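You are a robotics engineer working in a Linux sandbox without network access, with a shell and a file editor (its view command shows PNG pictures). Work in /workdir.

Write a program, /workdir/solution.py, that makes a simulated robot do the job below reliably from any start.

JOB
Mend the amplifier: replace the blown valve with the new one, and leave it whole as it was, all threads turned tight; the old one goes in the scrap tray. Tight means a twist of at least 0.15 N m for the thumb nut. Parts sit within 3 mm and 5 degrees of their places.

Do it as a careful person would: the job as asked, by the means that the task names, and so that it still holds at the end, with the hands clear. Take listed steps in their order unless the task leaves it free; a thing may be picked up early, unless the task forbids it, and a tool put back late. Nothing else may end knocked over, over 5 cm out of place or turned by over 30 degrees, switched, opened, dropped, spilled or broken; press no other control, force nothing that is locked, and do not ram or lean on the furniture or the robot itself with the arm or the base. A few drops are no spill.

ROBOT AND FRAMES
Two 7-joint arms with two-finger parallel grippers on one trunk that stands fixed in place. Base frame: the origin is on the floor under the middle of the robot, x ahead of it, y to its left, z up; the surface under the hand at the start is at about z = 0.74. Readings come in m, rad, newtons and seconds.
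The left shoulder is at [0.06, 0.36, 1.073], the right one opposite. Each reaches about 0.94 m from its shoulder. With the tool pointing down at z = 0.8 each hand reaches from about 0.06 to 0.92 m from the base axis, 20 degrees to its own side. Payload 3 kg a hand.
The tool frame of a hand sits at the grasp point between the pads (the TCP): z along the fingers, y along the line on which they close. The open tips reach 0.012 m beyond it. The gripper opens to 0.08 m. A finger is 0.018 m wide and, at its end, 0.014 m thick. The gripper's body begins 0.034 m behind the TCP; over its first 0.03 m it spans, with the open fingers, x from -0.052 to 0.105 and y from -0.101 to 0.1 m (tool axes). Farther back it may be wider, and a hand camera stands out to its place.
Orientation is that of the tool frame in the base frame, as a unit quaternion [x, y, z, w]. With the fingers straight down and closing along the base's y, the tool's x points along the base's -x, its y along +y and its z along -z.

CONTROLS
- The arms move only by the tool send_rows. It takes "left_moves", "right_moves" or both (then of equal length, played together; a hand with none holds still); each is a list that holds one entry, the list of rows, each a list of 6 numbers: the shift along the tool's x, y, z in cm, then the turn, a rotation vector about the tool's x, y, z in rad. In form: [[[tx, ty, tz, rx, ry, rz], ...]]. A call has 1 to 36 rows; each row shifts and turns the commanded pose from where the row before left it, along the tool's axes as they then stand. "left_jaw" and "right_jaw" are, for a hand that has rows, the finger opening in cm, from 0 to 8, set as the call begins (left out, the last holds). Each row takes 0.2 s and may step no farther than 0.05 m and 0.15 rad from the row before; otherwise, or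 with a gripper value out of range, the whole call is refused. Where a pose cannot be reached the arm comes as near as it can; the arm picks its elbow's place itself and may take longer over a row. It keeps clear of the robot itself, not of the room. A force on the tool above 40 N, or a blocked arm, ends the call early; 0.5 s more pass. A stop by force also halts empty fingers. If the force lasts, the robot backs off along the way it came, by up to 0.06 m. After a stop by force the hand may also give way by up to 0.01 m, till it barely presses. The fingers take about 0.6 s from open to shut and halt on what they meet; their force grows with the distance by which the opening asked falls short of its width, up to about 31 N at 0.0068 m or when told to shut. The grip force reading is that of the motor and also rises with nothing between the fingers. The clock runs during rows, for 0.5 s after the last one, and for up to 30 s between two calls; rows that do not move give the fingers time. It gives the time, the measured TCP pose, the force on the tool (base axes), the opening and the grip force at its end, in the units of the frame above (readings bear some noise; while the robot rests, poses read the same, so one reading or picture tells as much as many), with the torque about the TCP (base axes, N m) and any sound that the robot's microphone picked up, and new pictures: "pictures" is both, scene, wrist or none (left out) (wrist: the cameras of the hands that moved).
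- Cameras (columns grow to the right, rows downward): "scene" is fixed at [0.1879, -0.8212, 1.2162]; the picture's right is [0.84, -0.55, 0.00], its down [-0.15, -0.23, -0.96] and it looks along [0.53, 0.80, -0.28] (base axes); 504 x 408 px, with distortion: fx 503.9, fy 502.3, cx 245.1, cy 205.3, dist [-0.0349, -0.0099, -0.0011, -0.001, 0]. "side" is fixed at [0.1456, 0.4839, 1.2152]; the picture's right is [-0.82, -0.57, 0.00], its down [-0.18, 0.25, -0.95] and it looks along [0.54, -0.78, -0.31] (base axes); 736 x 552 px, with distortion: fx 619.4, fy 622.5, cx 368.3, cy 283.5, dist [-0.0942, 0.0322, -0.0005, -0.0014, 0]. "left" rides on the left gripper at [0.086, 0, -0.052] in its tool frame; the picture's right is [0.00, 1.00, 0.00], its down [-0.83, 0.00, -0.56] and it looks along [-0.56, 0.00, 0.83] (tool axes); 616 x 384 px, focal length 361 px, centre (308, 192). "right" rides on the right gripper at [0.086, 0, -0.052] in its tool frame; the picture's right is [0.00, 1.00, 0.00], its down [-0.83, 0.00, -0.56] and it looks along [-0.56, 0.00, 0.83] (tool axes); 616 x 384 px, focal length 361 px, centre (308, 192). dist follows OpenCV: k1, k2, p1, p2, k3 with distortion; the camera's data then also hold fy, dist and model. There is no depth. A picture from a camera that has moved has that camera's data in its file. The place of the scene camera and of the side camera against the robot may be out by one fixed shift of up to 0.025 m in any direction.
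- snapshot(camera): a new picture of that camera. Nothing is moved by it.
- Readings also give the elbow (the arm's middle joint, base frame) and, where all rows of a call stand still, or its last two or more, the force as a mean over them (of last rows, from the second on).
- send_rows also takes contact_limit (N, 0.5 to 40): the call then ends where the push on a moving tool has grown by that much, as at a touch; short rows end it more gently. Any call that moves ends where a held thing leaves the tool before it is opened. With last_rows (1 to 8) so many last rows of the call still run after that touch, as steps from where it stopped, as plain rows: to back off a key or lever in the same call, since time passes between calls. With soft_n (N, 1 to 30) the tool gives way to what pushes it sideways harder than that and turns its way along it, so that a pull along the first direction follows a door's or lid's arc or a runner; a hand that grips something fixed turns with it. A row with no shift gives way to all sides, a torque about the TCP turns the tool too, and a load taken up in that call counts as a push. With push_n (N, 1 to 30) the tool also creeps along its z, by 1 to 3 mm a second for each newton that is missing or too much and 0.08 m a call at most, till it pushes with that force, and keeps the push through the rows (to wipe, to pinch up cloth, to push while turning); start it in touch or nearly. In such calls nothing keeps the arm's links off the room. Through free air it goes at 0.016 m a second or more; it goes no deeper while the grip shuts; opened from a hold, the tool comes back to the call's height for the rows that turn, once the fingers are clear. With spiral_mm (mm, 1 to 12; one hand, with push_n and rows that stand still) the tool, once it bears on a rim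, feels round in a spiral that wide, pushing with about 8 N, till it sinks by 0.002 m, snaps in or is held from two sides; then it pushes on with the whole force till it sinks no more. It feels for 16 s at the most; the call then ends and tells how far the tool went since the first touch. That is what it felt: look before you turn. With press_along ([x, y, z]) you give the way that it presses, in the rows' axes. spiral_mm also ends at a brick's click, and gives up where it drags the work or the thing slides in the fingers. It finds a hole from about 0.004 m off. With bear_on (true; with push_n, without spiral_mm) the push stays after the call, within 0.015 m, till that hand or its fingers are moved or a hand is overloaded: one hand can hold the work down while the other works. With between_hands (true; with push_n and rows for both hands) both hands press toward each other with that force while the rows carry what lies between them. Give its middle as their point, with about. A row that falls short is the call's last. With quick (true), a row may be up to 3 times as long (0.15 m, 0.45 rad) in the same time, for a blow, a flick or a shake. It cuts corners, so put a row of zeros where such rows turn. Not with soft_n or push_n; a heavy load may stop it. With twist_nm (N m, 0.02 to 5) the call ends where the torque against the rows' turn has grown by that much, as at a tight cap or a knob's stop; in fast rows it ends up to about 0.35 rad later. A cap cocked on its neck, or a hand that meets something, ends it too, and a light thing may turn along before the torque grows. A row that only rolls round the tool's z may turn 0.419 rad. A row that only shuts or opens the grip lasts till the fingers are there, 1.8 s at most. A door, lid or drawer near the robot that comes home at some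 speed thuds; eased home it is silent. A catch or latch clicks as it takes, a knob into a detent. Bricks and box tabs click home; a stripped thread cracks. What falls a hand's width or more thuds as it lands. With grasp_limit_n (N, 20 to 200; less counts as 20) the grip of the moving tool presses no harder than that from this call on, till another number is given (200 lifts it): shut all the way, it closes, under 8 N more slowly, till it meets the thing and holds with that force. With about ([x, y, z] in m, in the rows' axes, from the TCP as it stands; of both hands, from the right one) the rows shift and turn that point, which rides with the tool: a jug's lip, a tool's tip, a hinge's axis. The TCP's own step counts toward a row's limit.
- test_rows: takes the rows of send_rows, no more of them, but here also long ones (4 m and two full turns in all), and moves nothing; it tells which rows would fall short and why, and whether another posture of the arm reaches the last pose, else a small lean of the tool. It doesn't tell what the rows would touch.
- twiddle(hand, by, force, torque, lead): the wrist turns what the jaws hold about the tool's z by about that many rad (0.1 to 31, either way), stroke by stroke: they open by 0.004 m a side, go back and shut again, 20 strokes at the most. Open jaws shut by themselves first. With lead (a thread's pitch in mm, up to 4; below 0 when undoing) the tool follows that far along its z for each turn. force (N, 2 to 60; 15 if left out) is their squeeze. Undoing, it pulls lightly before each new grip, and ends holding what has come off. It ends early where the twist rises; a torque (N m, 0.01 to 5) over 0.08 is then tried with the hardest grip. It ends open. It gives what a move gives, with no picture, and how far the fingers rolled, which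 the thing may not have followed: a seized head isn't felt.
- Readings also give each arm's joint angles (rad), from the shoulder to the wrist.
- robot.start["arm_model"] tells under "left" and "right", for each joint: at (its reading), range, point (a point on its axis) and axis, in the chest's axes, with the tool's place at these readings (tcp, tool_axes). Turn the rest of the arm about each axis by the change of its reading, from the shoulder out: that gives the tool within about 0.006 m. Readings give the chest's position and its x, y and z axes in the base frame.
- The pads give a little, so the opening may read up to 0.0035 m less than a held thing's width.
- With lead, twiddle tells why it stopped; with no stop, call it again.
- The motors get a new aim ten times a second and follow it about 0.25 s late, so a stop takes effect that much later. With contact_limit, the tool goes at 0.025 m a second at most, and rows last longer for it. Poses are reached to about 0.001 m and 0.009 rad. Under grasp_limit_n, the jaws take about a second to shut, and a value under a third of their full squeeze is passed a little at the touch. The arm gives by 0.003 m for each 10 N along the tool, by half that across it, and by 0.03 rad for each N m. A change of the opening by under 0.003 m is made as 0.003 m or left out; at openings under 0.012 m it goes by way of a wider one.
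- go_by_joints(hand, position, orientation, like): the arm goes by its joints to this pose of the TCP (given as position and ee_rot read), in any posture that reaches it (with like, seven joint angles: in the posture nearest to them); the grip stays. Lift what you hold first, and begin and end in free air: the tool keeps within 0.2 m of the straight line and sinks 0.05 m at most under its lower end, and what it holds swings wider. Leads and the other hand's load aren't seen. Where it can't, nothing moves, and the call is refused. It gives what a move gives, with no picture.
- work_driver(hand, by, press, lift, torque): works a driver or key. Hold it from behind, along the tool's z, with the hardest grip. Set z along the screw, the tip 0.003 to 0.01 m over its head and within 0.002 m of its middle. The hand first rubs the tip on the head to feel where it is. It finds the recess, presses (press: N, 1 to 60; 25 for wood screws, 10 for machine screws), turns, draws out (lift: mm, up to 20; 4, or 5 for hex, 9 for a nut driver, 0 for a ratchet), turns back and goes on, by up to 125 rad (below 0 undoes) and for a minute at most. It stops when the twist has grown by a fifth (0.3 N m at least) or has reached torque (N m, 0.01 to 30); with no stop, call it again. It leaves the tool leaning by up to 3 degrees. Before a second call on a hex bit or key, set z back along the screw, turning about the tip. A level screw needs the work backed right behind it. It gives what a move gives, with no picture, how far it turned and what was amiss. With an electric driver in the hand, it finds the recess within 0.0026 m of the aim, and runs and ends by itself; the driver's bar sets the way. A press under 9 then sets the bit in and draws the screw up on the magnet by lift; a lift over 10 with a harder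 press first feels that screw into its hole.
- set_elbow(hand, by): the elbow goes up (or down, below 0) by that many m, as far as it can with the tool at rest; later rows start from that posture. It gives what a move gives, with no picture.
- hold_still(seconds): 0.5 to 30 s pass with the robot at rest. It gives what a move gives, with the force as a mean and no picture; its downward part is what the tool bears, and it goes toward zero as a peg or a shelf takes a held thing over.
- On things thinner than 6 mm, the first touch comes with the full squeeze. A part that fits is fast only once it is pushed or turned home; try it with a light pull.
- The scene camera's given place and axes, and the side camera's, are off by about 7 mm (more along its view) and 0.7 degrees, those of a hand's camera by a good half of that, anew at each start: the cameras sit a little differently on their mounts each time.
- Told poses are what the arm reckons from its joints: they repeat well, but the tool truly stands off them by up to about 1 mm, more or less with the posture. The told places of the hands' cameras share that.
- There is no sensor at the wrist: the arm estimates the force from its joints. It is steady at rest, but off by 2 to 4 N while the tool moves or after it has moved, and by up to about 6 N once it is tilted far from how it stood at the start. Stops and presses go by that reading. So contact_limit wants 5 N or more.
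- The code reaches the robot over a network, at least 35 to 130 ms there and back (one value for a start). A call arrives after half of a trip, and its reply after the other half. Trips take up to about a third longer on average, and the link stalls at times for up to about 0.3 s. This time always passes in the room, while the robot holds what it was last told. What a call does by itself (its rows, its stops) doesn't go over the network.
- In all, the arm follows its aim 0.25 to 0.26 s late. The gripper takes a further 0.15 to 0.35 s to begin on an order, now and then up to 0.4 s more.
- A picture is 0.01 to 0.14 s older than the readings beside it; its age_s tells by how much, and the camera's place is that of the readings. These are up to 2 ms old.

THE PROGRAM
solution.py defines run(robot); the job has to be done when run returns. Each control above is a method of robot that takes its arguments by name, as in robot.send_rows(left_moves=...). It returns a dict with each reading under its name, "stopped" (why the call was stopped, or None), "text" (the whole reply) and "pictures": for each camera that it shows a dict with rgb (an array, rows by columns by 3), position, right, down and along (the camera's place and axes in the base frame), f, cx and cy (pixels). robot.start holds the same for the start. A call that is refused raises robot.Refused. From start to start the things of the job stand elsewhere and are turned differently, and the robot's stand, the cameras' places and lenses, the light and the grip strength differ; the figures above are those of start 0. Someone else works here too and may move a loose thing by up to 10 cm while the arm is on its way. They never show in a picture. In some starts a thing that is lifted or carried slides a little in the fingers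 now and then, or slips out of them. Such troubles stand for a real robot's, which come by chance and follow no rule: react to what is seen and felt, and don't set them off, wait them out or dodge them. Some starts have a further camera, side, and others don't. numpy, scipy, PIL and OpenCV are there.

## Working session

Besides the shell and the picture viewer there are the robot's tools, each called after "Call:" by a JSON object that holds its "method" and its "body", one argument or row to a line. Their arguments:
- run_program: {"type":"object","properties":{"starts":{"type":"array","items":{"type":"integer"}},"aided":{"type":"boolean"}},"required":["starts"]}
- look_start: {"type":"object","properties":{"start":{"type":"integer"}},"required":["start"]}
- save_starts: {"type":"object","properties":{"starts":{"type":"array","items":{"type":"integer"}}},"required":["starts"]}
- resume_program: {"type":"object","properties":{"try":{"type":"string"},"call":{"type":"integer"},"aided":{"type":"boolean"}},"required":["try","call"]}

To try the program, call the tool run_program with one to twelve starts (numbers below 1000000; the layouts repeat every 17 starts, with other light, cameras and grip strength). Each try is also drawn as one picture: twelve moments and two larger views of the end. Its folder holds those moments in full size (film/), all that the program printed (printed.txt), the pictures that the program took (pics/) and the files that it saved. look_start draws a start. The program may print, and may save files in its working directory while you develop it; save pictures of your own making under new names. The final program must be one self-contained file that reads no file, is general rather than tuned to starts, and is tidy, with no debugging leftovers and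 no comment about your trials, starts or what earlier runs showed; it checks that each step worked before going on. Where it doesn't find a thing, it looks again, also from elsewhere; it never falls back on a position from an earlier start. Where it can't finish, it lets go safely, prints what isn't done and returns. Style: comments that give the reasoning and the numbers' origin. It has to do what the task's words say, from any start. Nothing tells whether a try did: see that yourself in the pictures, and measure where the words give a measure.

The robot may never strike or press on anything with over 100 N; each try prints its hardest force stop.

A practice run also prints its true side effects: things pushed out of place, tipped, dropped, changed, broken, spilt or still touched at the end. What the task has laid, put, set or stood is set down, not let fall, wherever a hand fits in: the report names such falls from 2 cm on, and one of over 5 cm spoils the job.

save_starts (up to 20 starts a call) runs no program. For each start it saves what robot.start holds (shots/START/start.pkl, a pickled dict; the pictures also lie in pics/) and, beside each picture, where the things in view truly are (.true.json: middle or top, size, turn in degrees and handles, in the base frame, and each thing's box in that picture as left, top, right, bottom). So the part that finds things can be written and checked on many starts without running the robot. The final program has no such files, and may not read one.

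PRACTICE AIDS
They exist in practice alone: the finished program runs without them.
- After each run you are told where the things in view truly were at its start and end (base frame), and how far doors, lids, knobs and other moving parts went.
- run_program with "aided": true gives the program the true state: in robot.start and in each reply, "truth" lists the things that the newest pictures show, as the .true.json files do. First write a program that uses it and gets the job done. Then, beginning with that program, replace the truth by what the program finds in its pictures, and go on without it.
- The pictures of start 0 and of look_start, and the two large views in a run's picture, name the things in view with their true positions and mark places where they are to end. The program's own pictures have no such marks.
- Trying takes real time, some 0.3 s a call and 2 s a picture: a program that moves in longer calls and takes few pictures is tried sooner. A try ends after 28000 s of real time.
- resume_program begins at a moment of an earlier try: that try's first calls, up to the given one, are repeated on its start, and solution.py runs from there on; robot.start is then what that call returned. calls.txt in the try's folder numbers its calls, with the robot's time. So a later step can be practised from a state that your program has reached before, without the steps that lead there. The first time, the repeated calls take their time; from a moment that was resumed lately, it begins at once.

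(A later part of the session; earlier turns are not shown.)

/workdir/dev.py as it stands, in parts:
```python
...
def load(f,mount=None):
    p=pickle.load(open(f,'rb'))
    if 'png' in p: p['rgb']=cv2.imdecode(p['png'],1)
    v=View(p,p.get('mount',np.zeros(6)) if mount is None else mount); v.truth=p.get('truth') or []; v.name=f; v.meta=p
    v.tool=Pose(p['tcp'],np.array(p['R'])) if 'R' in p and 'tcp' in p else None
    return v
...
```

```bash
cd /workdir; grep -v PIC runs/049_start213/log.txt | cut -c1-230 | head -70; echo; grep -v PIC runs/050_start222/log.txt | cut -c1-230 | head -90
```

```text
    STEP 5 take off the retainer after call 0
#1 t=523 r attempt>put_aside>take>hand_for>find_fallen>three_views>views>watch>travel>swing position=[0.5741264497145817, -0.26692620726282457, 1.012210424103054] orientation=[-0.5212004184785514, 0.8534343113431654, 0.0, 0.0] lik
#2 t=524 r attempt>put_aside>take>hand_for>find_fallen>three_views>views>watch>travel>move jaw=8.0 p=[0.5739, -0.2669, 1.0123] yaw=1.097 q7=-0.92 q=0.4,-0.0,-0.2,2.2,0.0,0.9 el=1.39 F=[-0.3, 0.7, 0.7] Tz=-0.07 o=0.0801 g=0.0 
#4 t=526 r attempt>put_aside>take>hand_for>find_fallen>three_views>views>watch>travel>swing position=[0.659005941431234, -0.26898769733790845, 1.012210424103054] orientation=[0.840527917626244, -0.5417682342947858, 0.0, 0.0] like=
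#5 t=527 r attempt>put_aside>take>hand_for>find_fallen>three_views>views>watch>travel>move jaw=8.0 p=[0.6594, -0.2686, 1.0123] yaw=1.991 q7=-1.77 q=-0.2,0.2,0.4,1.9,-0.1,1.0 el=1.36 F=[0.7, -0.7, 1.5] Tz=-0.21 o=0.0801 g=0.0 
#7 t=530 r attempt>put_aside>take>hand_for>find_fallen>three_views>views>watch>travel>swing position=[0.5229793322115066, -0.19915637454550458, 1.012210424103054] orientation=[-0.09809889550178427, 0.9951766710998254, 0.0, 0.0] li
#8 t=531 r attempt>put_aside>take>hand_for>find_fallen>three_views>views>watch>travel>move jaw=8.0 p=[0.5231, -0.1989, 1.0129] yaw=0.196 q7=0.13 q=0.3,-0.1,0.0,2.3,0.0,0.9 el=1.40 F=[-1.3, -0.3, 0.4] Tz=-0.05 o=0.0801 g=0.1 
#10 t=563 r attempt>put_aside>take>hand_for>find_fallen>right_retainer>drag>travel>swing position=[0.6317546819172464, -0.20594361300505856, 1.012] orientation=[-0.5004315799180308, 0.8657760875773501, 0.0, 0.0] like=[0.2631943857
#11 t=564 r attempt>put_aside>take>hand_for>find_fallen>right_retainer>drag>travel>move jaw=0 p=[0.6318, -0.2053, 0.9716] yaw=1.043 q7=-0.77 q=0.2,0.2,0.0,2.0,-0.0,0.9 el=1.36 F=[0.1, -0.3, 1.9] Tz=0.01 o=0.0 g=24.5 
#12 t=571 r attempt>put_aside>take>hand_for>find_fallen>right_retainer>drag>travel>lower contact_limit=10 p=[0.6326, -0.2061, 0.8265] yaw=1.043 q7=-0.77 q=0.3,0.5,0.0,2.1,-0.0,0.6 el=1.31 F=[0.9, -0.6, 0.9] Tz=-0.01 o=0.0 g=24.0 
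#13 t=572 r attempt>put_aside>take>hand_for>find_fallen>right_retainer>drag>travel>move jaw=0 p=[0.6325, -0.2062, 0.8264] yaw=1.043 q7=-0.77 q=0.3,0.5,0.0,2.1,-0.0,0.6 el=1.31 F=[0.8, -0.6, 0.8] Tz=-0.01 o=0.0 g=24.2 
#14 t=572 r attempt>put_aside>take>hand_for>find_fallen>right_retainer>drag>travel>move  p=[0.6319, -0.2053, 0.8262] yaw=1.052 q7=-0.78 q=0.3,0.5,0.0,2.1,-0.0,0.6 el=1.31 F=[0.2, -0.9, 1.1] Tz=-0.12 o=0.0 g=23.8 
#15 t=573 r attempt>put_aside>take>hand_for>find_fallen>right_retainer>drag>travel>move  p=[0.6312, -0.2063, 0.8264] yaw=1.052 q7=-0.79 q=0.2,0.5,0.0,2.1,-0.0,0.6 el=1.31 F=[0.1, -0.7, 0.6] Tz=0.01 o=0.0 g=23.8 
#16 t=574 r attempt>put_aside>take>hand_for>find_fallen>right_retainer>drag>travel>move  p=[0.6322, -0.2067, 0.8265] yaw=1.044 q7=-0.77 q=0.3,0.5,0.0,2.1,-0.0,0.6 el=1.31 F=[-0.2, -1.7, 0.6] Tz=-0.06 o=0.0 g=23.7 
#17 t=579 r attempt>put_aside>take>hand_for>find_fallen>right_retainer>drag>lower contact_limit=7 p=[0.6323, -0.206, 0.7864] yaw=1.044 q7=-0.77 q=0.3,0.6,0.0,2.0,-0.0,0.5 el=1.29 F=[-1.1, -0.9, 2.4] Tz=-0.01 o=0.0 g=24.2 stopped i
#18 t=582 r attempt>put_aside>take>hand_for>find_fallen>right_retainer>drag push_n=7 press_along=[1.4433064878012781e-18, -2.935986990661912e-19, 1.0000000000000013] p=[0.6322, -0.176, 0.7813] yaw=1.044 q7=-0.72 q=0.3,0.6,0.0,2.0,
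#20 t=583 r attempt>put_aside>take>hand_for>find_fallen>right_retainer>drag>move  p=[0.6312, -0.1759, 0.8311] yaw=1.044 q7=-0.72 q=0.3,0.5,0.0,2.0,-0.0,0.6 el=1.31 F=[0.7, -0.9, 0.5] Tz=-0.05 o=0.0 g=24.8 
    TROUBLE the retainer stood on its edge
#21 t=584 r attempt>back_off>grip jaw=4.0 p=[0.6313, -0.1758, 0.8313] yaw=1.044 q7=-0.72 q=0.3,0.5,0.0,2.0,-0.0,0.6 el=1.31 F=[0.7, -1.1, 0.8] Tz=-0.05 o=0.0399 g=0.0 
#22 t=586 r attempt>back_off  p=[0.6316, -0.1765, 0.8813] yaw=1.044 q7=-0.72 q=0.3,0.4,0.0,2.0,-0.0,0.7 el=1.33 F=[0.7, -0.2, 0.3] Tz=-0.19 o=0.0399 g=0.0 
#24 t=588 r attempt>follow_amp>see_panel>views>watch>travel>rise>move  p=[0.6314, -0.1765, 1.012] yaw=1.044 q7=-0.73 q=0.3,0.2,0.0,1.9,-0.0,1.0 el=1.36 F=[-0.4, -1.4, 1.0] Tz=-0.06 o=0.0399 g=0.1 
#25 t=590 r attempt>follow_amp>see_panel>views>watch>travel>swing position=[0.5504267065336297, -0.2451146723474155, 1.012] orientation=[-0.14947037753793904, 0.9887662040334236, 0.0, 0.0] like=[0.23010664370437747, 0.2, 0, 1.8, 0
#26 t=591 r attempt>follow_amp>see_panel>views>watch>travel>move jaw=8.0 p=[0.5501, -0.2454, 0.9719] yaw=0.305 q7=-0.07 q=0.3,0.0,-0.0,2.3,-0.0,0.8 el=1.39 F=[-0.6, -0.1, 0.0] Tz=-0.07 o=0.0801 g=0.1 
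#27 t=592 r attempt>follow_amp>see_panel>views>watch>travel>move jaw=8.0 p=[0.551, -0.2447, 0.9691] yaw=0.305 q7=-0.07 q=0.3,0.0,-0.0,2.3,-0.0,0.8 el=1.39 F=[-0.5, 0.2, 1.1] Tz=0.07 o=0.0801 g=0.0 
#29 t=592 r attempt>follow_amp>see_panel>views>watch>travel>rise>move  p=[0.5509, -0.2448, 1.0117] yaw=0.305 q7=-0.07 q=0.3,-0.1,-0.0,2.3,-0.0,0.9 el=1.39 F=[-0.7, 0.3, 0.0] Tz=-0.09 o=0.0801 g=0.1 
#30 t=594 r attempt>follow_amp>see_panel>views>watch>travel>swing position=[0.550420066497992, -0.14330902954237998, 1.012] orientation=[0.14940588725033208, 0.9887759507871037, 0.0, 0.0] like=[0.4160538121416559, 0.2, 0, 1.8, 0, 
#31 t=595 r attempt>follow_amp>see_panel>views>watch>travel>move jaw=8.0 p=[0.5507, -0.1439, 0.9727] yaw=-0.297 q7=0.71 q=0.3,0.1,0.1,2.2,0.0,0.8 el=1.38 F=[0.4, -0.6, 1.5] Tz=-0.16 o=0.0801 g=0.1 
#32 t=596 r attempt>follow_amp>see_panel>views>watch>travel>move jaw=8.0 p=[0.55, -0.1433, 0.9678] yaw=-0.307 q7=0.73 q=0.3,0.1,0.1,2.2,-0.0,0.8 el=1.38 F=[-0.9, -0.1, 0.0] Tz=-0.06 o=0.0801 g=0.0 
    PANEL ([-0.4, 0.0, 0.0], -0.17, 1.0, 0.94)
#34 t=598 r attempt>put_aside>take>hand_for>find_fallen>three_views>views>watch>travel>rise>move  p=[0.5504, -0.1438, 1.0112] yaw=-0.305 q7=0.72 q=0.3,0.0,0.1,2.2,0.0,0.9 el=1.39 F=[-1.3, -0.2, 0.2] Tz=-0.03 o=0.0801 g=0.0 
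#35 t=600 r attempt>put_aside>take>hand_for>find_fallen>three_views>views>watch>travel>swing position=[0.5867156422268234, -0.2627809680818633, 1.012210424103054] orientation=[-0.5212704262076278, 0.8533915530173228, 0.0, 0.0] lik
#36 t=601 r attempt>put_aside>take>hand_for>find_fallen>three_views>views>watch>travel>move jaw=8.0 p=[0.5872, -0.2624, 1.0118] yaw=1.096 q7=-0.91 q=0.2,0.0,0.0,2.2,0.0,0.9 el=1.39 F=[0.4, 0.3, 1.7] Tz=-0.13 o=0.0801 g=0.0 
#38 t=603 r attempt>put_aside>take>hand_for>find_fallen>three_views>views>watch>travel>swing position=[0.6715954710201156, -0.2648285323490641, 1.012210424103054] orientation=[0.8405723574849953, -0.5416992817349099, 0.0, 0.0] lik
#39 t=604 r attempt>put_aside>take>hand_for>find_fallen>three_views>views>watch>travel>move jaw=8.0 p=[0.6712, -0.265, 1.0112] yaw=1.994 q7=-1.75 q=-0.2,0.3,0.4,1.9,-0.1,1.0 el=1.35 F=[-1.1, -0.3, 1.0] Tz=-0.18 o=0.0801 g=0.0 
#41 t=607 r attempt>put_aside>take>hand_for>find_fallen>three_views>views>watch>travel>swing position=[0.5355574067334957, -0.19501952774433695, 1.012210424103054] orientation=[-0.09818053215661118, 0.9951686204384886, 0.0, 0.0] l
#42 t=608 r attempt>put_aside>take>hand_for>find_fallen>three_views>views>watch>travel>move jaw=8.0 p=[0.5351, -0.1957, 1.0123] yaw=0.196 q7=0.13 q=0.3,-0.1,0.0,2.3,0.0,0.9 el=1.39 F=[0.2, -0.9, 1.0] Tz=-0.08 o=0.0801 g=0.0 
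    FALLEN retainer at [0.6308, -0.1904, 0.744] yaw 90.8 tilt 0.0 ERR [-0.2, 0.6, 0.0] yaw 179.8 truetilt 180
#44 t=613 r attempt>put_aside>take>fetch>locate>views>watch>travel>lower contact_limit=10 p=[0.5329, -0.192, 0.97] yaw=0.018 q7=0.32 q=0.3,0.0,0.0,2.3,0.0,0.8 el=1.39 F=[-0.4, -0.1, 2.4] Tz=0.04 o=0.0801 g=0.1 
#45 t=614 r attempt>put_aside>take>fetch>locate>views>watch>travel>move jaw=8.0 p=[0.5329, -0.192, 0.9702] yaw=0.020 q7=0.32 q=0.3,0.0,0.0,2.3,0.0,0.8 el=1.39 F=[-0.4, -0.2, 2.2] Tz=0.03 o=0.0801 g=0.0 
    SIGHT retainer at [0.6311, -0.1904, 0.744] yaw 91.0 tilt 0.0 ERR [0.1, 0.6, 0.0] yaw 180.0 truetilt 180
#47 t=616 r attempt>put_aside>take>fetch>hover>travel>rise>move  p=[0.5334, -0.1917, 1.0126] yaw=0.020 q7=0.32 q=0.3,-0.1,0.0,2.3,0.0,0.9 el=1.39 F=[-0.7, -0.3, 0.1] Tz=-0.17 o=0.0801 g=0.1 
#48 t=617 r attempt>put_aside>take>fetch>hover>travel>swing position=[0.6310963943446849, -0.19036204606425047, 1.012] orientation=[-0.008500221925218834, 0.9999638724610115, 0.0, 0.0] like=[0.2887381555357093, 0.2, 0, 1.8, 0, 1.5
#49 t=618 r attempt>put_aside>take>fetch>hover>travel>move jaw=5.4 p=[0.6304, -0.1913, 0.9722] yaw=0.010 q7=0.16 q=0.8,0.3,-0.5,2.0,0.2,0.9 el=1.36 F=[-0.2, -0.8, 0.6] Tz=-0.02 o=0.0539 g=0.0 
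#50 t=626 r attempt>put_aside>take>fetch>hover>travel>lower contact_limit=10 p=[0.6304, -0.1911, 0.7881] yaw=0.010 q7=0.01 q=0.6,0.6,-0.3,2.0,0.4,0.6 el=1.28 F=[-0.2, -0.4, 1.9] Tz=-0.18 o=0.0539 g=0.1 
#51 t=627 r attempt>put_aside>take>fetch>hover>travel>move jaw=5.4 p=[0.6303, -0.191, 0.7883] yaw=0.010 q7=0.01 q=0.6,0.6,-0.3,2.0,0.4,0.6 el=1.28 F=[-0.2, -0.2, 1.8] Tz=-0.19 o=0.0539 g=0.1 
    SIGHT retainer at [0.631, -0.19, 0.744] yaw 90.9 tilt 0.0 ERR [-0.0, 1.0, 0.0] yaw 179.9 truetilt 180
#53 t=629 r attempt>put_aside>take>fetch>close_on>move jaw=5.4 p=[0.6304, -0.19, 0.7881] yaw=0.016 q7=0.02 q=0.6,0.6,-0.3,2.0,0.4,0.6 el=1.28 F=[-0.2, -1.8, 0.1] Tz=-0.19 o=0.0539 g=0.0 
#54 t=630 r attempt>put_aside>take>fetch>close_on>move  p=[0.6303, -0.1897, 0.7881] yaw=0.016 q7=0.02 q=0.6,0.6,-0.3,2.0,0.4,0.6 el=1.28 F=[-0.6, -1.4, 0.0] Tz=-0.16 o=0.0539 g=0.1 
#55 t=630 r attempt>put_aside>take>fetch>close_on>move  p=[0.6319, -0.1898, 0.7883] yaw=0.016 q7=0.01 q=0.6,0.6,-0.3,2.0,0.4,0.6 el=1.28 F=[-0.6, -0.9, 0.3] Tz=-0.07 o=0.0539 g=0.2 
#56 t=631 r attempt>put_aside>take>fetch>close_on>move  p=[0.6309, -0.1908, 0.7881] yaw=0.016 q7=0.01 q=0.6,0.6,-0.3,2.0,0.4,0.6 el=1.28 F=[0.2, 0.2, 0.1] Tz=0.02 o=0.0539 g=0.1 
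#57 t=633 r attempt>put_aside>take>fetch>close_on>lower contact_limit=8 p=[0.6309, -0.1901, 0.7525] yaw=0.016 q7=-0.01 q=0.6,0.7,-0.3,2.0,0.4,0.5 el=1.26 F=[-0.5, -1.4, 1.6] Tz=0.04 o=0.0539 g=0.0 
#58 t=635 r attempt>put_aside>take>fetch>close_on>grip jaw=0 p=[0.6309, -0.19, 0.7525] yaw=0.016 q7=-0.01 q=0.6,0.7,-0.3,2.0,0.4,0.5 el=1.26 F=[-0.2, -1.1, 1.3] Tz=0.01 o=0.0336 g=31.1 
    HOLD retainer at [0.631, -0.1894, 0.744] yaw 90.8 tilt 0.0 ERR [-0.0, 0.6, -0.0] yaw 179.8 truetilt 180 sup0 0.77
#60 t=637 r attempt>put_aside>take>fetch>lift  p=[0.6304, -0.1902, 0.767] yaw=0.016 q7=0.00 q=0.6,0.7,-0.3,2.0,0.4,0.5 el=1.27 F=[-0.3, -0.7, -1.1] Tz=-0.2 o=0.0336 g=31.0 
#61 t=638 r attempt>put_aside>take>fetch>lift>move  p=[0.6302, -0.19, 0.778] yaw=0.016 q7=0.01 q=0.6,0.7,-0.3,2.0,0.4,0.5 el=1.28 F=[-0.5, -1.5, 0.9] Tz=0.0 o=0.0336 g=30.6 
#62 t=639 r attempt>put_aside>set_down>carry>travel>move  p=[0.6202, -0.1816, 0.7826] yaw=-0.000 q7=0.04 q=0.7,0.6,-0.3,2.0,0.4,0.5 el=1.28 F=[0.0, -0.6, 0.0] Tz=0.04 o=0.0336 g=30.9 
    CHECK True retainer at [0.6204, -0.1808, 0.7741] yaw 90.0 tilt 0.2 ERR [0.4, 1.2, 0.1] yaw 180.0 truetilt 180 sup0 0.77 slid [-0.1, 0.2, 0.0] [0.2, 0.2, -0.1]
#64 t=640 r attempt>put_aside>set_down>lower contact_limit=10 p=[0.6198, -0.181, 0.7701] yaw=-0.000 q7=0.04 q=0.6,0.7,-0.3,2.0,0.4,0.5 el=1.28 F=[0.4, 0.0, 1.1] Tz=-0.04 o=0.0336 g=31.3 
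#65 t=643 r attempt>put_aside>set_down>lower contact_limit=6 p=[0.6205, -0.18, 0.7526] yaw=-0.000 q7=0.03 q=0.6,0.7,-0.3,2.0,0.4,0.5 el=1.26 F=[-0.4, 0.1, 0.6] Tz=0.03 o=0.0336 g=30.5 stopped in row 12 (right hand): touch
#66 t=644 r attempt>put_aside>set_down>release>grip jaw=5.4 p=[0.6201, -0.1803, 0.7527] yaw=-0.000 q7=0.03 q=0.6,0.7,-0.3,2.0,0.4,0.5 el=1.26 F=[-0.1, -0.6, 0.6] Tz=0.06 o=0.0536 g=0.1 
#68 t=645 r attempt>put_aside>set_down>release>move  p=[0.6195, -0.1812, 0.7972] yaw=-0.000 q7=0.06 q=0.7,0.6,-0.3,2.1,0.4,0.6 el=1.29 F=[0.3, 0.4, -0.1] Tz=-0.3 o=0.0536 g=0.2 
    SIGHT retainer at [0.6206, -0.1795, 0.744] yaw 90.0 tilt 0.0
#70 t=646 l stand_clear>travel>move  p=[0.3005, 0.6202, 1.1497] yaw=-0.000 q7=-0.80 q=-0.8,-0.7,-0.0,2.5,-0.0,1.3 el=1.37 F=[0.3, -0.6, -0.1] Tz=-0.06 o=0.0801 g=0.1 
#72 t=649 r stand_clear>travel>rise>move  p=[0.6199, -0.1799, 1.0113] yaw=-0.000 q7=0.24 q=0.7,0.2,-0.5,2.0,0.1,1.0 el=1.37 F=[0.5, -0.9, 0.0] Tz=-0.16 o=0.0536 g=0.0 
#73 t=652 r stand_clear>travel>swing position=[0.3, -0.62, 1.15] orientation=[0.0, 1.0, 0.0, 0.0] like=[-0.8253768505207384, 0.2, 0, 1.8, 0, 1.5, -0.8253768505207385] p=[0.2993, -0.6196, 1.1506] yaw=0.000 q7=-0.81 q=-0.8,-0.7,-0.0
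#74 t=653 r stand_clear>travel>move  p=[0.3004, -0.6206, 1.1494] yaw=-0.000 q7=-0.81 q=-0.8,-0.7,-0.0,2.5,-0.0,1.3 el=1.37 F=[-0.7, -0.3, 1.5] Tz=-0.14 o=0.0536 g=0.0 
cpu 47

    STEP 3 take off the cage after call 0
#1 t=442 l attempt>put_aside>take>hand_for>find_fallen>three_views>views>watch>travel>swing position=[0.3212794912690595, 0.5477269232506643, 1.0620668648490639] orientation=[0.22498714204639192, 0.9743617325787157, 0.0, 0.0] like
#2 t=444 l attempt>put_aside>take>hand_for>find_fallen>three_views>views>watch>travel>move jaw=8.0 p=[0.3218, 0.5473, 1.0621] yaw=-0.460 q7=-0.92 q=-0.4,-0.7,-0.2,2.7,-0.2,1.1 el=1.36 F=[-0.4, -0.1, -1.0] Tz=-0.07 o=0.08 g=0.1 
#4 t=446 l attempt>put_aside>take>hand_for>find_fallen>three_views>views>watch>travel>swing position=[0.32083970398359607, 0.4337835056357445, 1.0620668648490639] orientation=[-0.22122475130636096, 0.9752228511522064, 0.0, 0.0] li
#5 t=446 l attempt>put_aside>take>hand_for>find_fallen>three_views>views>watch>travel>move jaw=8.0 p=[0.3207, 0.4339, 1.0619] yaw=0.446 q7=0.17 q=-0.3,-0.9,-0.0,2.9,-0.0,1.2 el=1.33 F=[0.6, 0.8, -1.1] Tz=0.05 o=0.08 g=0.0 
#7 t=450 l attempt>put_aside>take>hand_for>find_fallen>three_views>views>watch>travel>swing position=[0.40601778711169695, 0.6399436178580395, 1.0953044920130703] orientation=[0.6264027915509285, 0.7794995463354704, 0.0, 0.0] like
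#8 t=451 l attempt>put_aside>take>hand_for>find_fallen>three_views>views>watch>travel>move jaw=8.0 p=[0.4058, 0.6393, 1.0953] yaw=-1.358 q7=-1.98 q=-0.5,-0.3,-0.2,2.4,-0.1,1.1 el=1.40 F=[0.5, -0.9, -1.0] Tz=0.07 o=0.08 g=0.1 
#10 t=482 l attempt>put_aside>take>hand_for>find_fallen>right_cage>come_over_toppled>rise>move  p=[0.4061, 0.64, 1.1198] yaw=-1.358 q7=-1.98 q=-0.5,-0.4,-0.2,2.3,-0.1,1.2 el=1.40 F=[0.3, -0.4, -1.8] Tz=0.02 o=0.08 g=0.1 
#11 t=486 l attempt>put_aside>take>hand_for>find_fallen>right_cage>come_over_toppled>swing position=[0.5870138979303824, 0.4337803491882634, 1.135179438014385] orientation=[-0.21255564053957177, 0.9134035526723303, -0.094118877211
#13 t=486 l attempt>put_aside>take>hand_for>find_fallen>right_cage>come_over_toppled>move jaw=8.0 p=[0.5869, 0.4336, 1.135] yaw=0.467 q7=0.35 q=-0.5,0.4,0.4,1.4,0.1,2.1 el=1.33 F=[1.5, -0.5, -3.5] Tz=-0.16 o=0.08 g=0.0 
#14 t=500 l attempt>put_aside>take>hand_for>find_fallen>right_cage contact_limit=8 p=[0.5866, 0.4335, 0.7998] yaw=0.467 q7=0.27 q=-0.5,0.8,0.3,1.7,0.0,1.4 el=1.24 F=[1.1, -0.1, -1.8] Tz=-0.16 o=0.08 g=0.0 
#15 t=502 l attempt>put_aside>take>hand_for>find_fallen>right_cage contact_limit=8 p=[0.5749, 0.4273, 0.7848] yaw=0.467 q7=0.27 q=-0.4,0.8,0.3,1.7,0.0,1.3 el=1.24 F=[2.8, -0.7, -1.8] Tz=-0.34 o=0.08 g=0.1 
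#16 t=503 l attempt>put_aside>take>hand_for>find_fallen>right_cage>grip jaw=0 p=[0.5749, 0.4272, 0.7849] yaw=0.467 q7=0.27 q=-0.4,0.8,0.3,1.7,0.0,1.3 el=1.24 F=[2.6, -0.8, -1.7] Tz=-0.34 o=0.0698 g=31.2 
#18 t=508 l attempt>put_aside>take>hand_for>find_fallen>right_cage>move  p=[0.5734, 0.4276, 1.1198] yaw=0.467 q7=0.33 q=-0.5,0.4,0.3,1.5,0.1,2.0 el=1.34 F=[1.3, -0.6, -8.0] Tz=-0.23 o=0.07 g=30.8 
#20 t=511 l attempt>put_aside>take>hand_for>find_fallen>right_cage>move  p=[0.5748, 0.4286, 1.1189] yaw=0.469 q7=0.60 q=-0.7,-0.4,0.6,2.6,-0.2,0.1 el=1.39 F=[-0.7, 1.6, -3.7] Tz=-0.05 o=0.07 g=30.7 
    SLID cage #20 ake>hand_for>find_fallen>right_cage>move z=1.119 d=[-0.1, 0.3, -0.2] tilt 46->-46 o=0.07
#23 t=513 l attempt>put_aside>take>hand_for>find_fallen>right_cage>carry>travel>move  p=[0.4396, 0.49, 1.1201] yaw=0.001 q7=-0.32 q=0.0,-0.9,-0.5,3.0,-0.1,0.2 el=1.33 F=[-0.5, 2.1, -2.3] Tz=-0.12 o=0.07 g=31.2 
#25 t=525 l attempt>put_aside>take>hand_for>find_fallen>right_cage>lower contact_limit=8 p=[0.4414, 0.4898, 0.883] yaw=0.001 q7=-2.74 q=-0.5,-0.1,0.2,2.8,2.5,0.4 el=1.39 F=[-0.1, 1.8, -3.2] Tz=-0.12 o=0.07 g=30.8 stopped in row 31
#26 t=527 l attempt>put_aside>take>hand_for>find_fallen>right_cage>grip jaw=8.0 p=[0.4405, 0.4902, 0.8828] yaw=-0.000 q7=-2.74 q=-0.5,-0.1,0.2,2.8,2.5,0.4 el=1.39 F=[0.1, 1.5, -0.2] Tz=-0.07 o=0.08 g=0.0 
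#28 t=528 l attempt>put_aside>take>hand_for>find_fallen>right_cage>move  p=[0.4042, 0.4898, 0.9169] yaw=0.001 q7=-2.53 q=-0.4,-0.3,0.1,2.9,2.3,0.3 el=1.40 F=[-0.5, 1.3, 1.0] Tz=-0.15 o=0.08 g=0.1 
    TROUBLE the cage lay on its side
#29 t=529 l attempt>back_off>grip jaw=8.0 p=[0.4044, 0.4898, 0.9169] yaw=0.002 q7=-2.53 q=-0.4,-0.3,0.1,2.9,2.3,0.3 el=1.40 F=[-0.5, 1.4, 1.2] Tz=-0.16 o=0.08 g=0.1 
#30 t=531 l attempt>back_off  p=[0.4049, 0.4901, 0.9675] yaw=-0.000 q7=-2.17 q=-0.3,-0.5,0.1,2.9,2.0,0.2 el=1.39 F=[0.0, 0.8, 1.3] Tz=-0.19 o=0.08 g=0.0 
#31 t=532 l attempt>follow_amp>see_panel>views>watch>travel>rise>move  p=[0.4046, 0.4907, 1.0122] yaw=0.001 q7=-1.68 q=-0.2,-0.6,-0.0,3.0,1.5,0.1 el=1.37 F=[-0.7, 1.1, 0.3] Tz=-0.18 o=0.08 g=0.0 
#32 t=536 l attempt>follow_amp>see_panel>views>watch>travel>swing position=[0.45067734783721114, -0.04509720323489273, 1.012] orientation=[-0.14946837320385434, 0.988766507023672, 0.0, 0.0] like=[0.8035167089313283, 0.2, 0, 1.8, 0
#33 t=537 l attempt>follow_amp>see_panel>views>watch>travel>move jaw=8.0 p=[0.4509, -0.0448, 0.9717] yaw=0.299 q7=1.10 q=0.9,0.2,-0.1,2.1,0.0,0.8 el=1.37 F=[0.7, 0.1, -1.3] Tz=-0.12 o=0.08 g=0.1 
#34 t=538 l attempt>follow_amp>see_panel>views>watch>travel>move jaw=8.0 p=[0.4514, -0.0448, 0.9693] yaw=0.299 q7=1.10 q=0.9,0.2,-0.1,2.1,0.0,0.8 el=1.37 F=[1.0, -0.3, -0.5] Tz=-0.14 o=0.08 g=0.0 
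#36 t=539 l attempt>follow_amp>see_panel>views>watch>travel>rise>move  p=[0.4514, -0.0447, 1.0119] yaw=0.299 q7=1.10 q=0.9,0.1,-0.1,2.1,0.0,0.9 el=1.38 F=[0.0, -0.2, -1.8] Tz=-0.03 o=0.08 g=0.0 
#37 t=541 l attempt>follow_amp>see_panel>views>watch>travel>swing position=[0.45067112054320607, 0.05670843959622621, 1.012] orientation=[0.14940789160356038, 0.988775647923521, 0.0, 0.0] like=[0.6601434125265, 0.2, 0, 1.8, 0, 1.5
#38 t=542 l attempt>follow_amp>see_panel>views>watch>travel>move jaw=8.0 p=[0.4511, 0.0568, 0.9718] yaw=-0.293 q7=0.38 q=0.8,-0.0,-0.1,2.4,-0.0,0.8 el=1.39 F=[-0.6, 0.2, -1.2] Tz=-0.13 o=0.08 g=0.0 
#39 t=542 l attempt>follow_amp>see_panel>views>watch>travel>move jaw=8.0 p=[0.4512, 0.0563, 0.9691] yaw=-0.303 q7=0.36 q=0.8,-0.0,-0.1,2.4,-0.0,0.8 el=1.39 F=[-0.2, -0.1, -1.7] Tz=-0.1 o=0.08 g=0.0 
    PANEL ([-0.9, 0.0, 0.0], -0.13, 0.99, 0.79)
#41 t=544 l attempt>put_aside>take>hand_for>find_fallen>three_views>views>watch>travel>rise>move  p=[0.451, 0.0565, 1.0124] yaw=-0.301 q7=0.37 q=0.8,-0.1,-0.1,2.3,-0.0,0.9 el=1.40 F=[0.1, -0.9, -2.2] Tz=-0.14 o=0.08 g=0.1 
#42 t=547 l attempt>put_aside>take>hand_for>find_fallen>three_views>views>watch>travel>swing position=[0.35374540628442663, 0.532554534692601, 1.012210424103054] orientation=[0.22689669126527698, 0.9739188320865706, 0.0, 0.0] like
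#43 t=548 l attempt>put_aside>take>hand_for>find_fallen>three_views>views>watch>travel>move jaw=8.0 p=[0.3533, 0.5329, 1.0121] yaw=-0.454 q7=-0.56 q=0.2,-0.8,-0.7,2.8,-0.5,1.1 el=1.35 F=[-0.7, 0.1, -1.3] Tz=-0.1 o=0.08 g=0.1 
#45 t=551 l attempt>put_aside>take>hand_for>find_fallen>three_views>views>watch>travel>swing position=[0.35308484222827674, 0.44765258235618743, 1.012210424103054] orientation=[-0.21931265679629214, 0.9756546307833278, 0.0, 0.0] l
#46 t=552 l attempt>put_aside>take>hand_for>find_fallen>three_views>views>watch>travel>move jaw=8.0 p=[0.3531, 0.4476, 1.0122] yaw=0.436 q7=-0.28 q=-0.9,-0.9,0.6,2.9,0.5,1.1 el=1.33 F=[0.7, 0.1, -0.4] Tz=-0.08 o=0.08 g=0.0 
#48 t=555 l attempt>put_aside>take>hand_for>find_fallen>three_views>views>watch>travel>swing position=[0.4206620034314334, 0.5848129969898416, 1.012210424103054] orientation=[0.6279295931627493, 0.7782701497747835, 0.0, 0.0] like=
#49 t=556 l attempt>put_aside>take>hand_for>find_fallen>three_views>views>watch>travel>move jaw=8.0 p=[0.4208, 0.5845, 1.0123] yaw=-1.355 q7=-1.86 q=-0.4,-0.3,-0.2,2.6,-0.1,0.9 el=1.40 F=[-0.9, -0.7, -0.7] Tz=0.0 o=0.08 g=0.0 
    FALLEN cage at [0.4418, 0.4899, 0.8145] yaw -0.1 tilt 0.0 ERR [1.8, 0.9, 0.5] yaw -0.1 truetilt 0
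#51 t=560 l attempt>put_aside>take>fetch>locate>views>watch>travel>swing position=[0.44195012619682733, 0.5875391144202711, 1.111210424103054] orientation=[0.7077884354902721, 0.7064244691304463, 0.0, 0.0] like=[-0.537273812747861
#52 t=561 l attempt>put_aside>take>fetch>locate>views>watch>travel>move jaw=8.0 p=[0.4418, 0.5875, 1.1113] yaw=-1.574 q7=-2.10 q=-0.5,-0.3,-0.0,2.3,-0.0,1.1 el=1.40 F=[-0.3, -0.8, -1.1] Tz=-0.09 o=0.08 g=0.0 
    SIGHT cage at [0.4398, 0.4914, 0.8145] yaw 0.0 tilt 0.0 ERR [-0.2, 2.4, 0.5] yaw 0.0 truetilt 0
#54 t=564 l attempt>put_aside>take>fetch>hover>travel>swing position=[0.4397773588120846, 0.49144171434943273, 1.012] orientation=[0.7070180424989108, 0.7071955087392796, 0.0, 0.0] like=[-0.33319802747676625, 0.2, 0, 1.8, 0, 1.5, 
#55 t=565 l attempt>put_aside>take>fetch>hover>travel>move jaw=3.4 p=[0.4395, 0.4922, 0.9721] yaw=-1.571 q7=-1.60 q=0.5,-0.4,-0.8,2.6,-0.4,0.8 el=1.38 F=[0.2, -0.1, -1.5] Tz=-0.04 o=0.0335 g=0.1 
#56 t=568 l attempt>put_aside>take>fetch>hover>travel>lower contact_limit=10 p=[0.4399, 0.4918, 0.9295] yaw=-1.571 q7=-1.64 q=0.5,-0.3,-0.9,2.7,-0.4,0.7 el=1.39 F=[0.4, 0.9, -1.2] Tz=-0.09 o=0.0335 g=0.1 
#57 t=568 l attempt>put_aside>take>fetch>hover>travel>move jaw=3.4 p=[0.4398, 0.4918, 0.9292] yaw=-1.571 q7=-1.64 q=0.5,-0.3,-0.9,2.7,-0.4,0.7 el=1.39 F=[0.0, 0.5, -1.4] Tz=-0.09 o=0.0335 g=0.1 
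    SIGHT cage at [0.44, 0.4897, 0.8145] yaw 0.0 tilt 0.0 ERR [0.0, 0.7, 0.5] yaw 0.0 truetilt 0
#59 t=570 l attempt>put_aside>take>fetch>close_on>move jaw=3.4 p=[0.4407, 0.4892, 0.929] yaw=-1.571 q7=-1.64 q=0.5,-0.3,-0.9,2.7,-0.4,0.7 el=1.39 F=[0.4, 0.8, -1.5] Tz=-0.06 o=0.0335 g=0.1 
#60 t=570 l attempt>put_aside>take>fetch>close_on>move  p=[0.4394, 0.4901, 0.929] yaw=-1.571 q7=-1.63 q=0.5,-0.3,-0.9,2.7,-0.4,0.7 el=1.39 F=[0.6, -0.3, -1.4] Tz=-0.02 o=0.0335 g=0.0 
#61 t=571 l attempt>put_aside>take>fetch>close_on>move  p=[0.4402, 0.4896, 0.9291] yaw=-1.571 q7=-1.64 q=0.5,-0.3,-0.9,2.7,-0.4,0.7 el=1.39 F=[0.1, -0.3, -1.3] Tz=-0.02 o=0.0335 g=0.0 
#62 t=574 l attempt>put_aside>take>fetch>close_on>lower contact_limit=8 p=[0.4395, 0.4895, 0.8799] yaw=-1.571 q7=-1.78 q=0.6,-0.1,-1.0,2.7,-0.2,0.5 el=1.39 F=[0.3, 1.2, -0.4] Tz=-0.14 o=0.0335 g=0.2 
#63 t=575 l attempt>put_aside>take>fetch>close_on>grip jaw=0 p=[0.4394, 0.4894, 0.8799] yaw=-1.571 q7=-1.78 q=0.6,-0.1,-1.0,2.7,-0.2,0.5 el=1.39 F=[-0.1, 1.0, -0.2] Tz=-0.04 o=0.014 g=30.6 
    HOLD cage at [0.4395, 0.4911, 0.8145] yaw -0.1 tilt 0.0 ERR [0.5, 2.1, 0.5] yaw -0.1 truetilt 0 sup0 0.86
#65 t=577 l attempt>put_aside>take>fetch>lift  p=[0.44, 0.4896, 0.8943] yaw=-1.571 q7=-1.72 q=0.6,-0.2,-1.0,2.7,-0.3,0.5 el=1.39 F=[0.4, -0.7, -5.4] Tz=-0.09 o=0.014 g=30.9 
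#67 t=579 l attempt>put_aside>take>fetch>lift>move  p=[0.4396, 0.4891, 1.0252] yaw=-1.571 q7=-1.57 q=0.4,-0.5,-0.7,2.6,-0.4,1.0 el=1.38 F=[0.9, 0.3, -5.3] Tz=-0.14 o=0.014 g=31.4 
#68 t=584 l attempt>put_aside>set_down>carry>travel>lower contact_limit=10 p=[0.4402, 0.4881, 0.9094] yaw=-1.571 q7=-1.67 q=0.6,-0.2,-0.9,2.7,-0.3,0.6 el=1.39 F=[0.0, -0.6, -3.8] Tz=0.1 o=0.014 g=31.5 
#69 t=585 l attempt>put_aside>set_down>carry>travel>move  p=[0.4402, 0.488, 0.9096] yaw=-1.571 q7=-1.67 q=0.6,-0.2,-0.9,2.7,-0.3,0.6 el=1.39 F=[0.0, -0.5, -3.9] Tz=0.11 o=0.014 g=31.0 
    CHECK True cage at [0.4402, 0.4897, 0.8442] yaw -0.1 tilt 0.1 ERR [0.2, 1.7, 0.2] yaw -0.1 truetilt 0 sup0 0.86 slid [-0.0, 0.0, 0.0] [-0.0, 0.0, -0.0]
#71 t=586 l attempt>put_aside>set_down>lower contact_limit=10 p=[0.4393, 0.4882, 0.8981] yaw=-1.571 q7=-1.69 q=0.6,-0.2,-0.9,2.7,-0.3,0.5 el=1.39 F=[-0.4, -0.3, -3.6] Tz=0.07 o=0.014 g=31.4 
#72 t=589 l attempt>put_aside>set_down>lower contact_limit=6 p=[0.4397, 0.4888, 0.8802] yaw=-1.571 q7=-1.77 q=0.6,-0.1,-1.0,2.7,-0.2,0.5 el=1.39 F=[0.8, 0.9, -4.0] Tz=-0.06 o=0.014 g=31.0 stopped in row 12 (left hand): touch
#73 t=590 l attempt>put_aside>set_down>release>grip jaw=3.4 p=[0.4397, 0.4887, 0.8802] yaw=-1.571 q7=-1.77 q=0.6,-0.1,-1.0,2.7,-0.2,0.5 el=1.39 F=[0.5, 0.9, -1.6] Tz=-0.07 o=0.034 g=0.0 
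#75 t=592 l attempt>put_aside>set_down>release>move  p=[0.4399, 0.4881, 0.9247] yaw=-1.571 q7=-1.63 q=0.5,-0.3,-0.9,2.7,-0.4,0.6 el=1.39 F=[1.4, 0.4, -2.6] Tz=-0.13 o=0.034 g=0.0 
    SIGHT cage at [0.4395, 0.4903, 0.8145] yaw -0.0 tilt 0.0 ERR [0.5, 1.3, 0.5] yaw -0.0 truetilt 0
#78 t=594 l stand_clear>travel>rise>move  p=[0.4394, 0.4889, 1.0118] yaw=-1.569 q7=-1.58 q=0.4,-0.5,-0.7,2.6,-0.4,0.9 el=1.38 F=[0.4, 1.2, -2.2] Tz=0.0 o=0.034 g=0.0 
#79 t=596 l stand_clear>travel>swing position=[0.3, 0.62, 1.15] orientation=[0.0, 1.0, 0.0, 0.0] like=[-0.8253768505207384, 0.2, 0, 1.8, 0, 1.5, -0.8253768505207385] p=[0.2998, 0.6196, 1.1501] yaw=0.004 q7=-0.81 q=-0.8,-0.7,-0.0,2
#80 t=597 l stand_clear>travel>move  p=[0.3005, 0.6206, 1.15] yaw=0.002 q7=-0.81 q=-0.8,-0.6,-0.0,2.5,-0.0,1.3 el=1.37 F=[0.4, -0.1, -1.4] Tz=-0.02 o=0.034 g=0.1 
#81 t=598 r stand_clear>travel>move  p=[0.3002, -0.6207, 1.1499] yaw=-0.000 q7=-0.81 q=-0.8,-0.7,-0.0,2.5,-0.0,1.3 el=1.37 F=[0.3, 0.3, -1.4] Tz=0.03 o=0.08 g=0.0 
cpu 53
```

View /workdir/runs/050_start222/film.png

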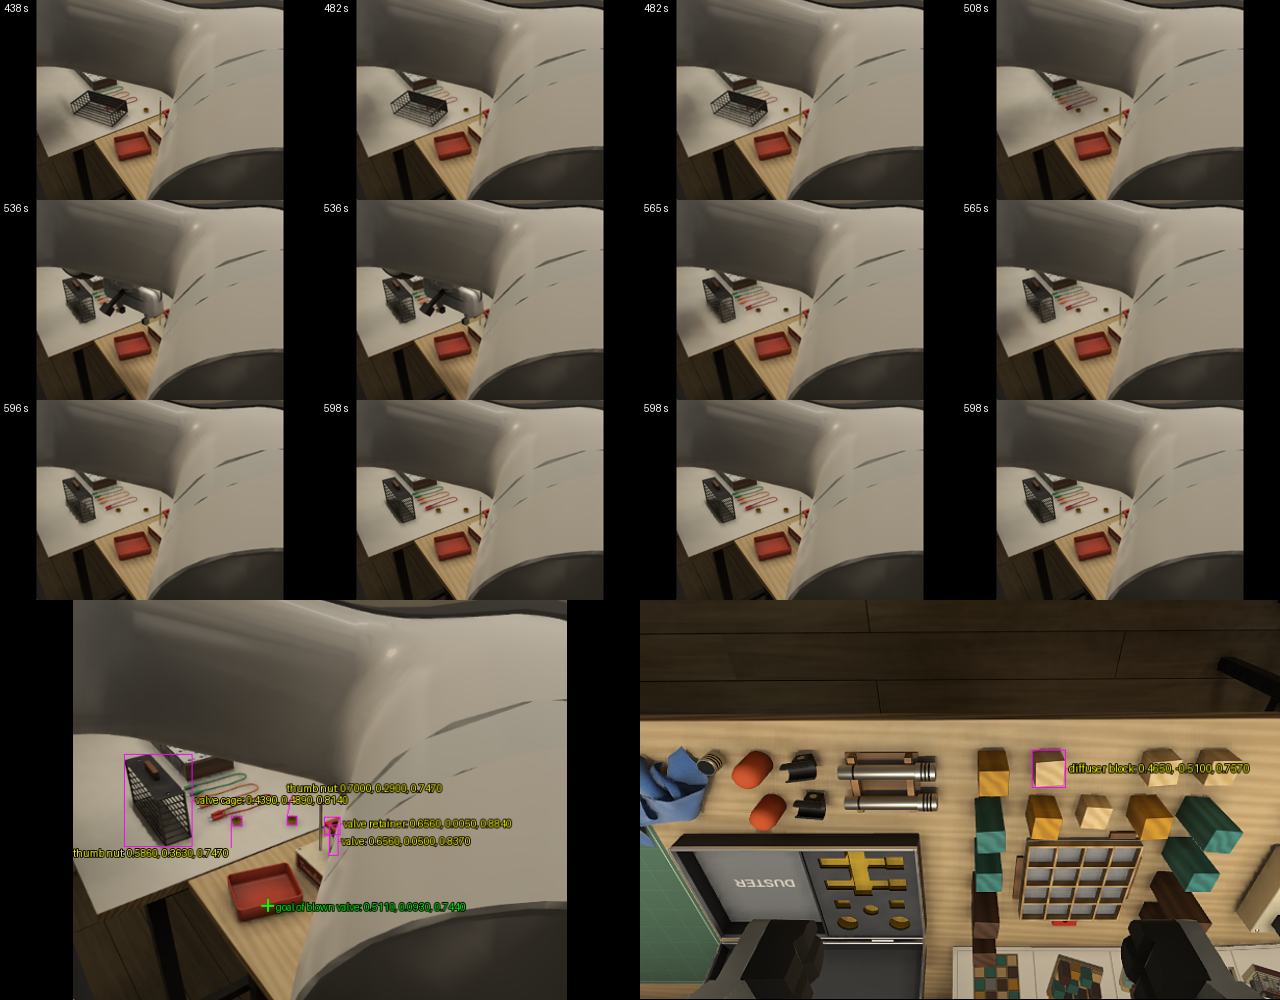

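```bash
cd /workdir && ls runs/049_start213/*.pkl | head -20; grep -n "retainer" runs/046_start212/log.txt | grep SIGHT | head -3; grep PIC runs/046_start212/log.txt | sed -n 1,200p | grep -n "set_down" | head -12; cat sheet.py
```

```text
runs/049_start213/p000_right_views-watch.pkl
runs/049_start213/p001_right_views-watch.pkl
runs/049_start213/p002_right_views-watch.pkl
runs/049_start213/p003_right_views-watch.pkl
runs/049_start213/p004_right_views-watch.pkl
runs/049_start213/p005_right_views-watch.pkl
runs/049_start213/p006_right_views-watch.pkl
runs/049_start213/p007_right_views-watch.pkl
runs/049_start213/p008_right_views-watch.pkl
runs/049_start213/p009_right_take-fetch.pkl
runs/049_start213/p010_right_lift-note_hold.pkl
runs/049_start213/p011_right_set_down-check_hold.pkl
runs/049_start213/p012_right_put_aside-set_down.pkl
runs/049_start213/p013_scene_.pkl
import cv2,numpy as np,json,sys
def sheet(items,cols=4,w=462,out='v/o.png'):
    ims=[]
    for run,n in items:
        d=f'runs/{run}/pics/'; im=cv2.imread(d+n+'.png'); j=json.load(open(d+n+'.json'))
        im=cv2.resize(im,(w,w*384//616),interpolation=cv2.INTER_AREA if w<616 else cv2.INTER_CUBIC)
        cv2.putText(im,run[-3:]+' '+n+' '+str(np.round(j['position'],2)),(4,16),0,0.5,(0,255,0),1); ims.append(im)
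    while len(ims)%cols: ims.append(ims[0]*0)
    cv2.imwrite(out,np.vstack([np.hstack(ims[i:i+cols]) for i in range(0,len(ims),cols)]))
if __name__=='__main__': sheet([(sys.argv[1],n) for n in sys.argv[3:]],int(sys.argv[2]),1848//int(sys.argv[2]))grep: runs/046_start212/log.txt: No such file or directory
grep: runs/046_start212/log.txt: No such file or directory
```

```bash
cd /workdir && ls runs/046_start213/pics | grep png | sed -n 50,90p | tr '\n' ' '; python - <<'EOF'
import pickle,cv2,numpy as np
ims=[]
for n in ('p009_right_take-fetch','p010_right_lift-note_hold'):
    p=pickle.load(open(f'runs/049_start213/{n}.pkl','rb')); im=cv2.imdecode(p['png'],1)[:,:,::-1]; ims.append(im)
cv2.imwrite('v/o.png',cv2.resize(np.hstack(ims),None,fx=1.5,fy=1.5,interpolation=cv2.INTER_CUBIC))
EOF
```

```text
436_right.png 439_right.png 442_right.png 448_right.png 452_right.png 456_right.png 459_right.png 462_right.png 466_right.png 469_right.png 472_right.png 478_right.png 482_right.png 486_right.png 489_right.png 492_right.png 496_right.png 499_right.png 502_right.png 507_right.png 512_right.png 516_right.png 519_right.png 522_right.png 525_right.png 529_right.png 532_right.png 535_right.png 539_right.png 542_right.png 546_right.png 564_right.png 568_right.png 571_right.png 590_right.png 594_right.png 597_right.png 602_right.png 607_right.png 611_right.png 615_right.png 
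```

View /workdir/v/o.png

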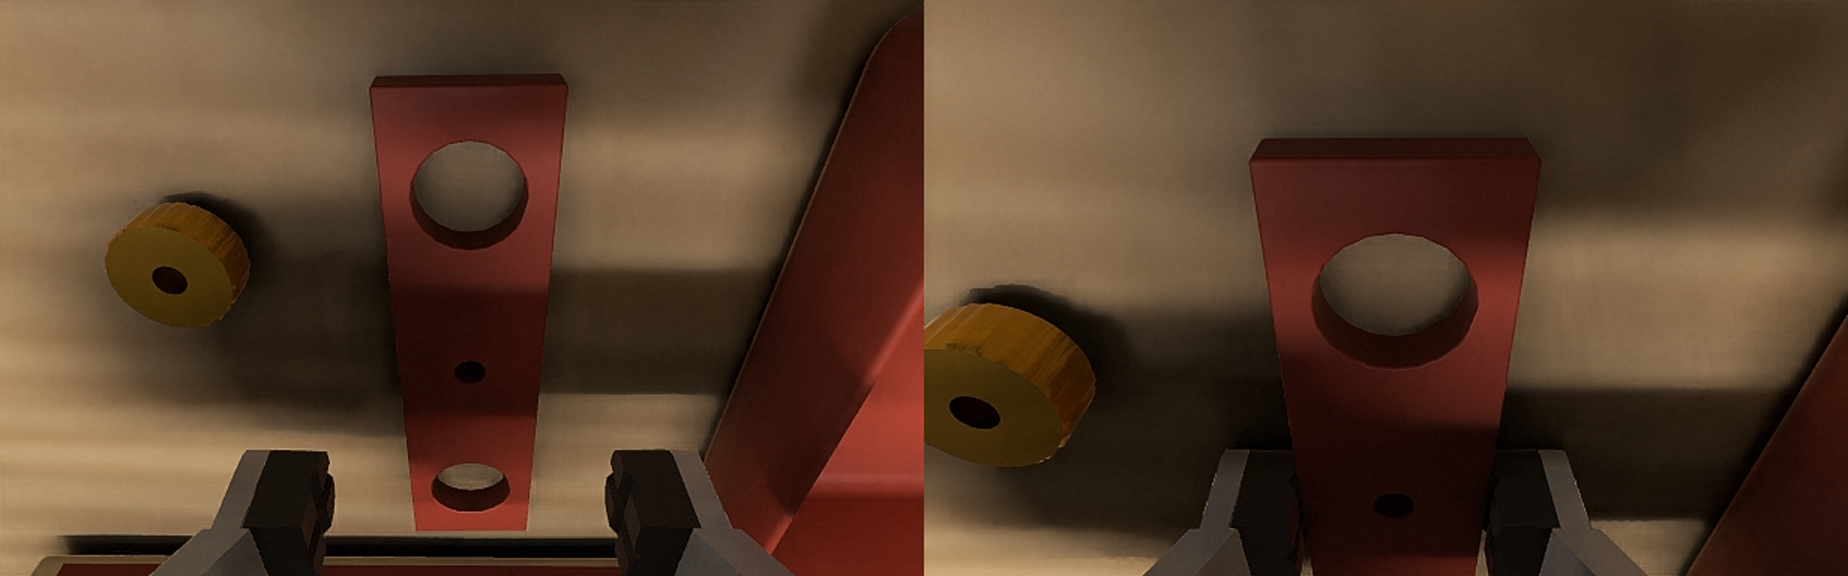

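Call:
{"method": "resume_program", "body": {
  "try": "031_start9",
  "call": 241,
  "aided": true
}}

```text
start 9: the program ran to its end; ended at 525 s after 77 calls; force stops 0; side effects: none; picture: runs/051_start9/film.png
truly, at the start (base frame, m): valve retainer middle [0.756, -0.195, 0.884], turned -90.0 degrees; valve cage middle [0.756, -0.195, 0.864], turned -90.0 degrees; valve middle [0.756, -0.15, 0.837], turned -90.0 degrees; valve middle [0.633, -0.397, 0.794], turned -98.0 degrees; thumb nut middle [0.756, -0.195, 0.895], turned -90.0 degrees; thumb nut middle [0.756, -0.094, 0.922], turned -90.0 degrees; thumb nut middle [0.756, -0.296, 0.922], turned -90.0 degrees; blown valve middle [0.756, -0.24, 0.837], turned -90.0 degrees; scrap top [0.616, -0.069, 0.744], turned -91.0 degrees; diffuser block middle [0.565, -0.485, 0.757], turned -90.0 degrees; diffuser block middle [0.641, -0.483, 0.781], turned -96.0 degrees; valve holder middle [0.633, -0.397, 0.751], turned -98.0 degrees; red plug middle [0.654, 0.206, 0.746], turned 90.0 degrees; red plug middle [0.654, 0.244, 0.746], turned 90.0 degrees; orange plug middle [0.654, 0.278, 0.746], turned 90.0 degrees; diffuser block middle [0.565, -0.56, 0.757], turned -84.0 degrees
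truly, at the end (base frame, m): valve retainer middle [0.755, -0.195, 0.884], turned -90.0 degrees; valve cage middle [0.56, 0.131, 0.814], turned -180.0 degrees; valve middle [0.755, -0.15, 0.837], turned -90.0 degrees; valve middle [0.633, -0.397, 0.794], turned -98.0 degrees; thumb nut middle [0.755, -0.195, 0.895], turned -90.0 degrees; thumb nut middle [0.6, -0.19, 0.747], turned 49.0 degrees; thumb nut middle [0.599, -0.27, 0.747], turned 75.0 degrees; blown valve middle [0.755, -0.24, 0.837], turned -90.0 degrees; scrap top [0.616, -0.069, 0.744], turned -90.0 degrees
031_start9
Trying again: the cage lay on its side.
The new valve is in, and the amplifier is closed and tight.
```

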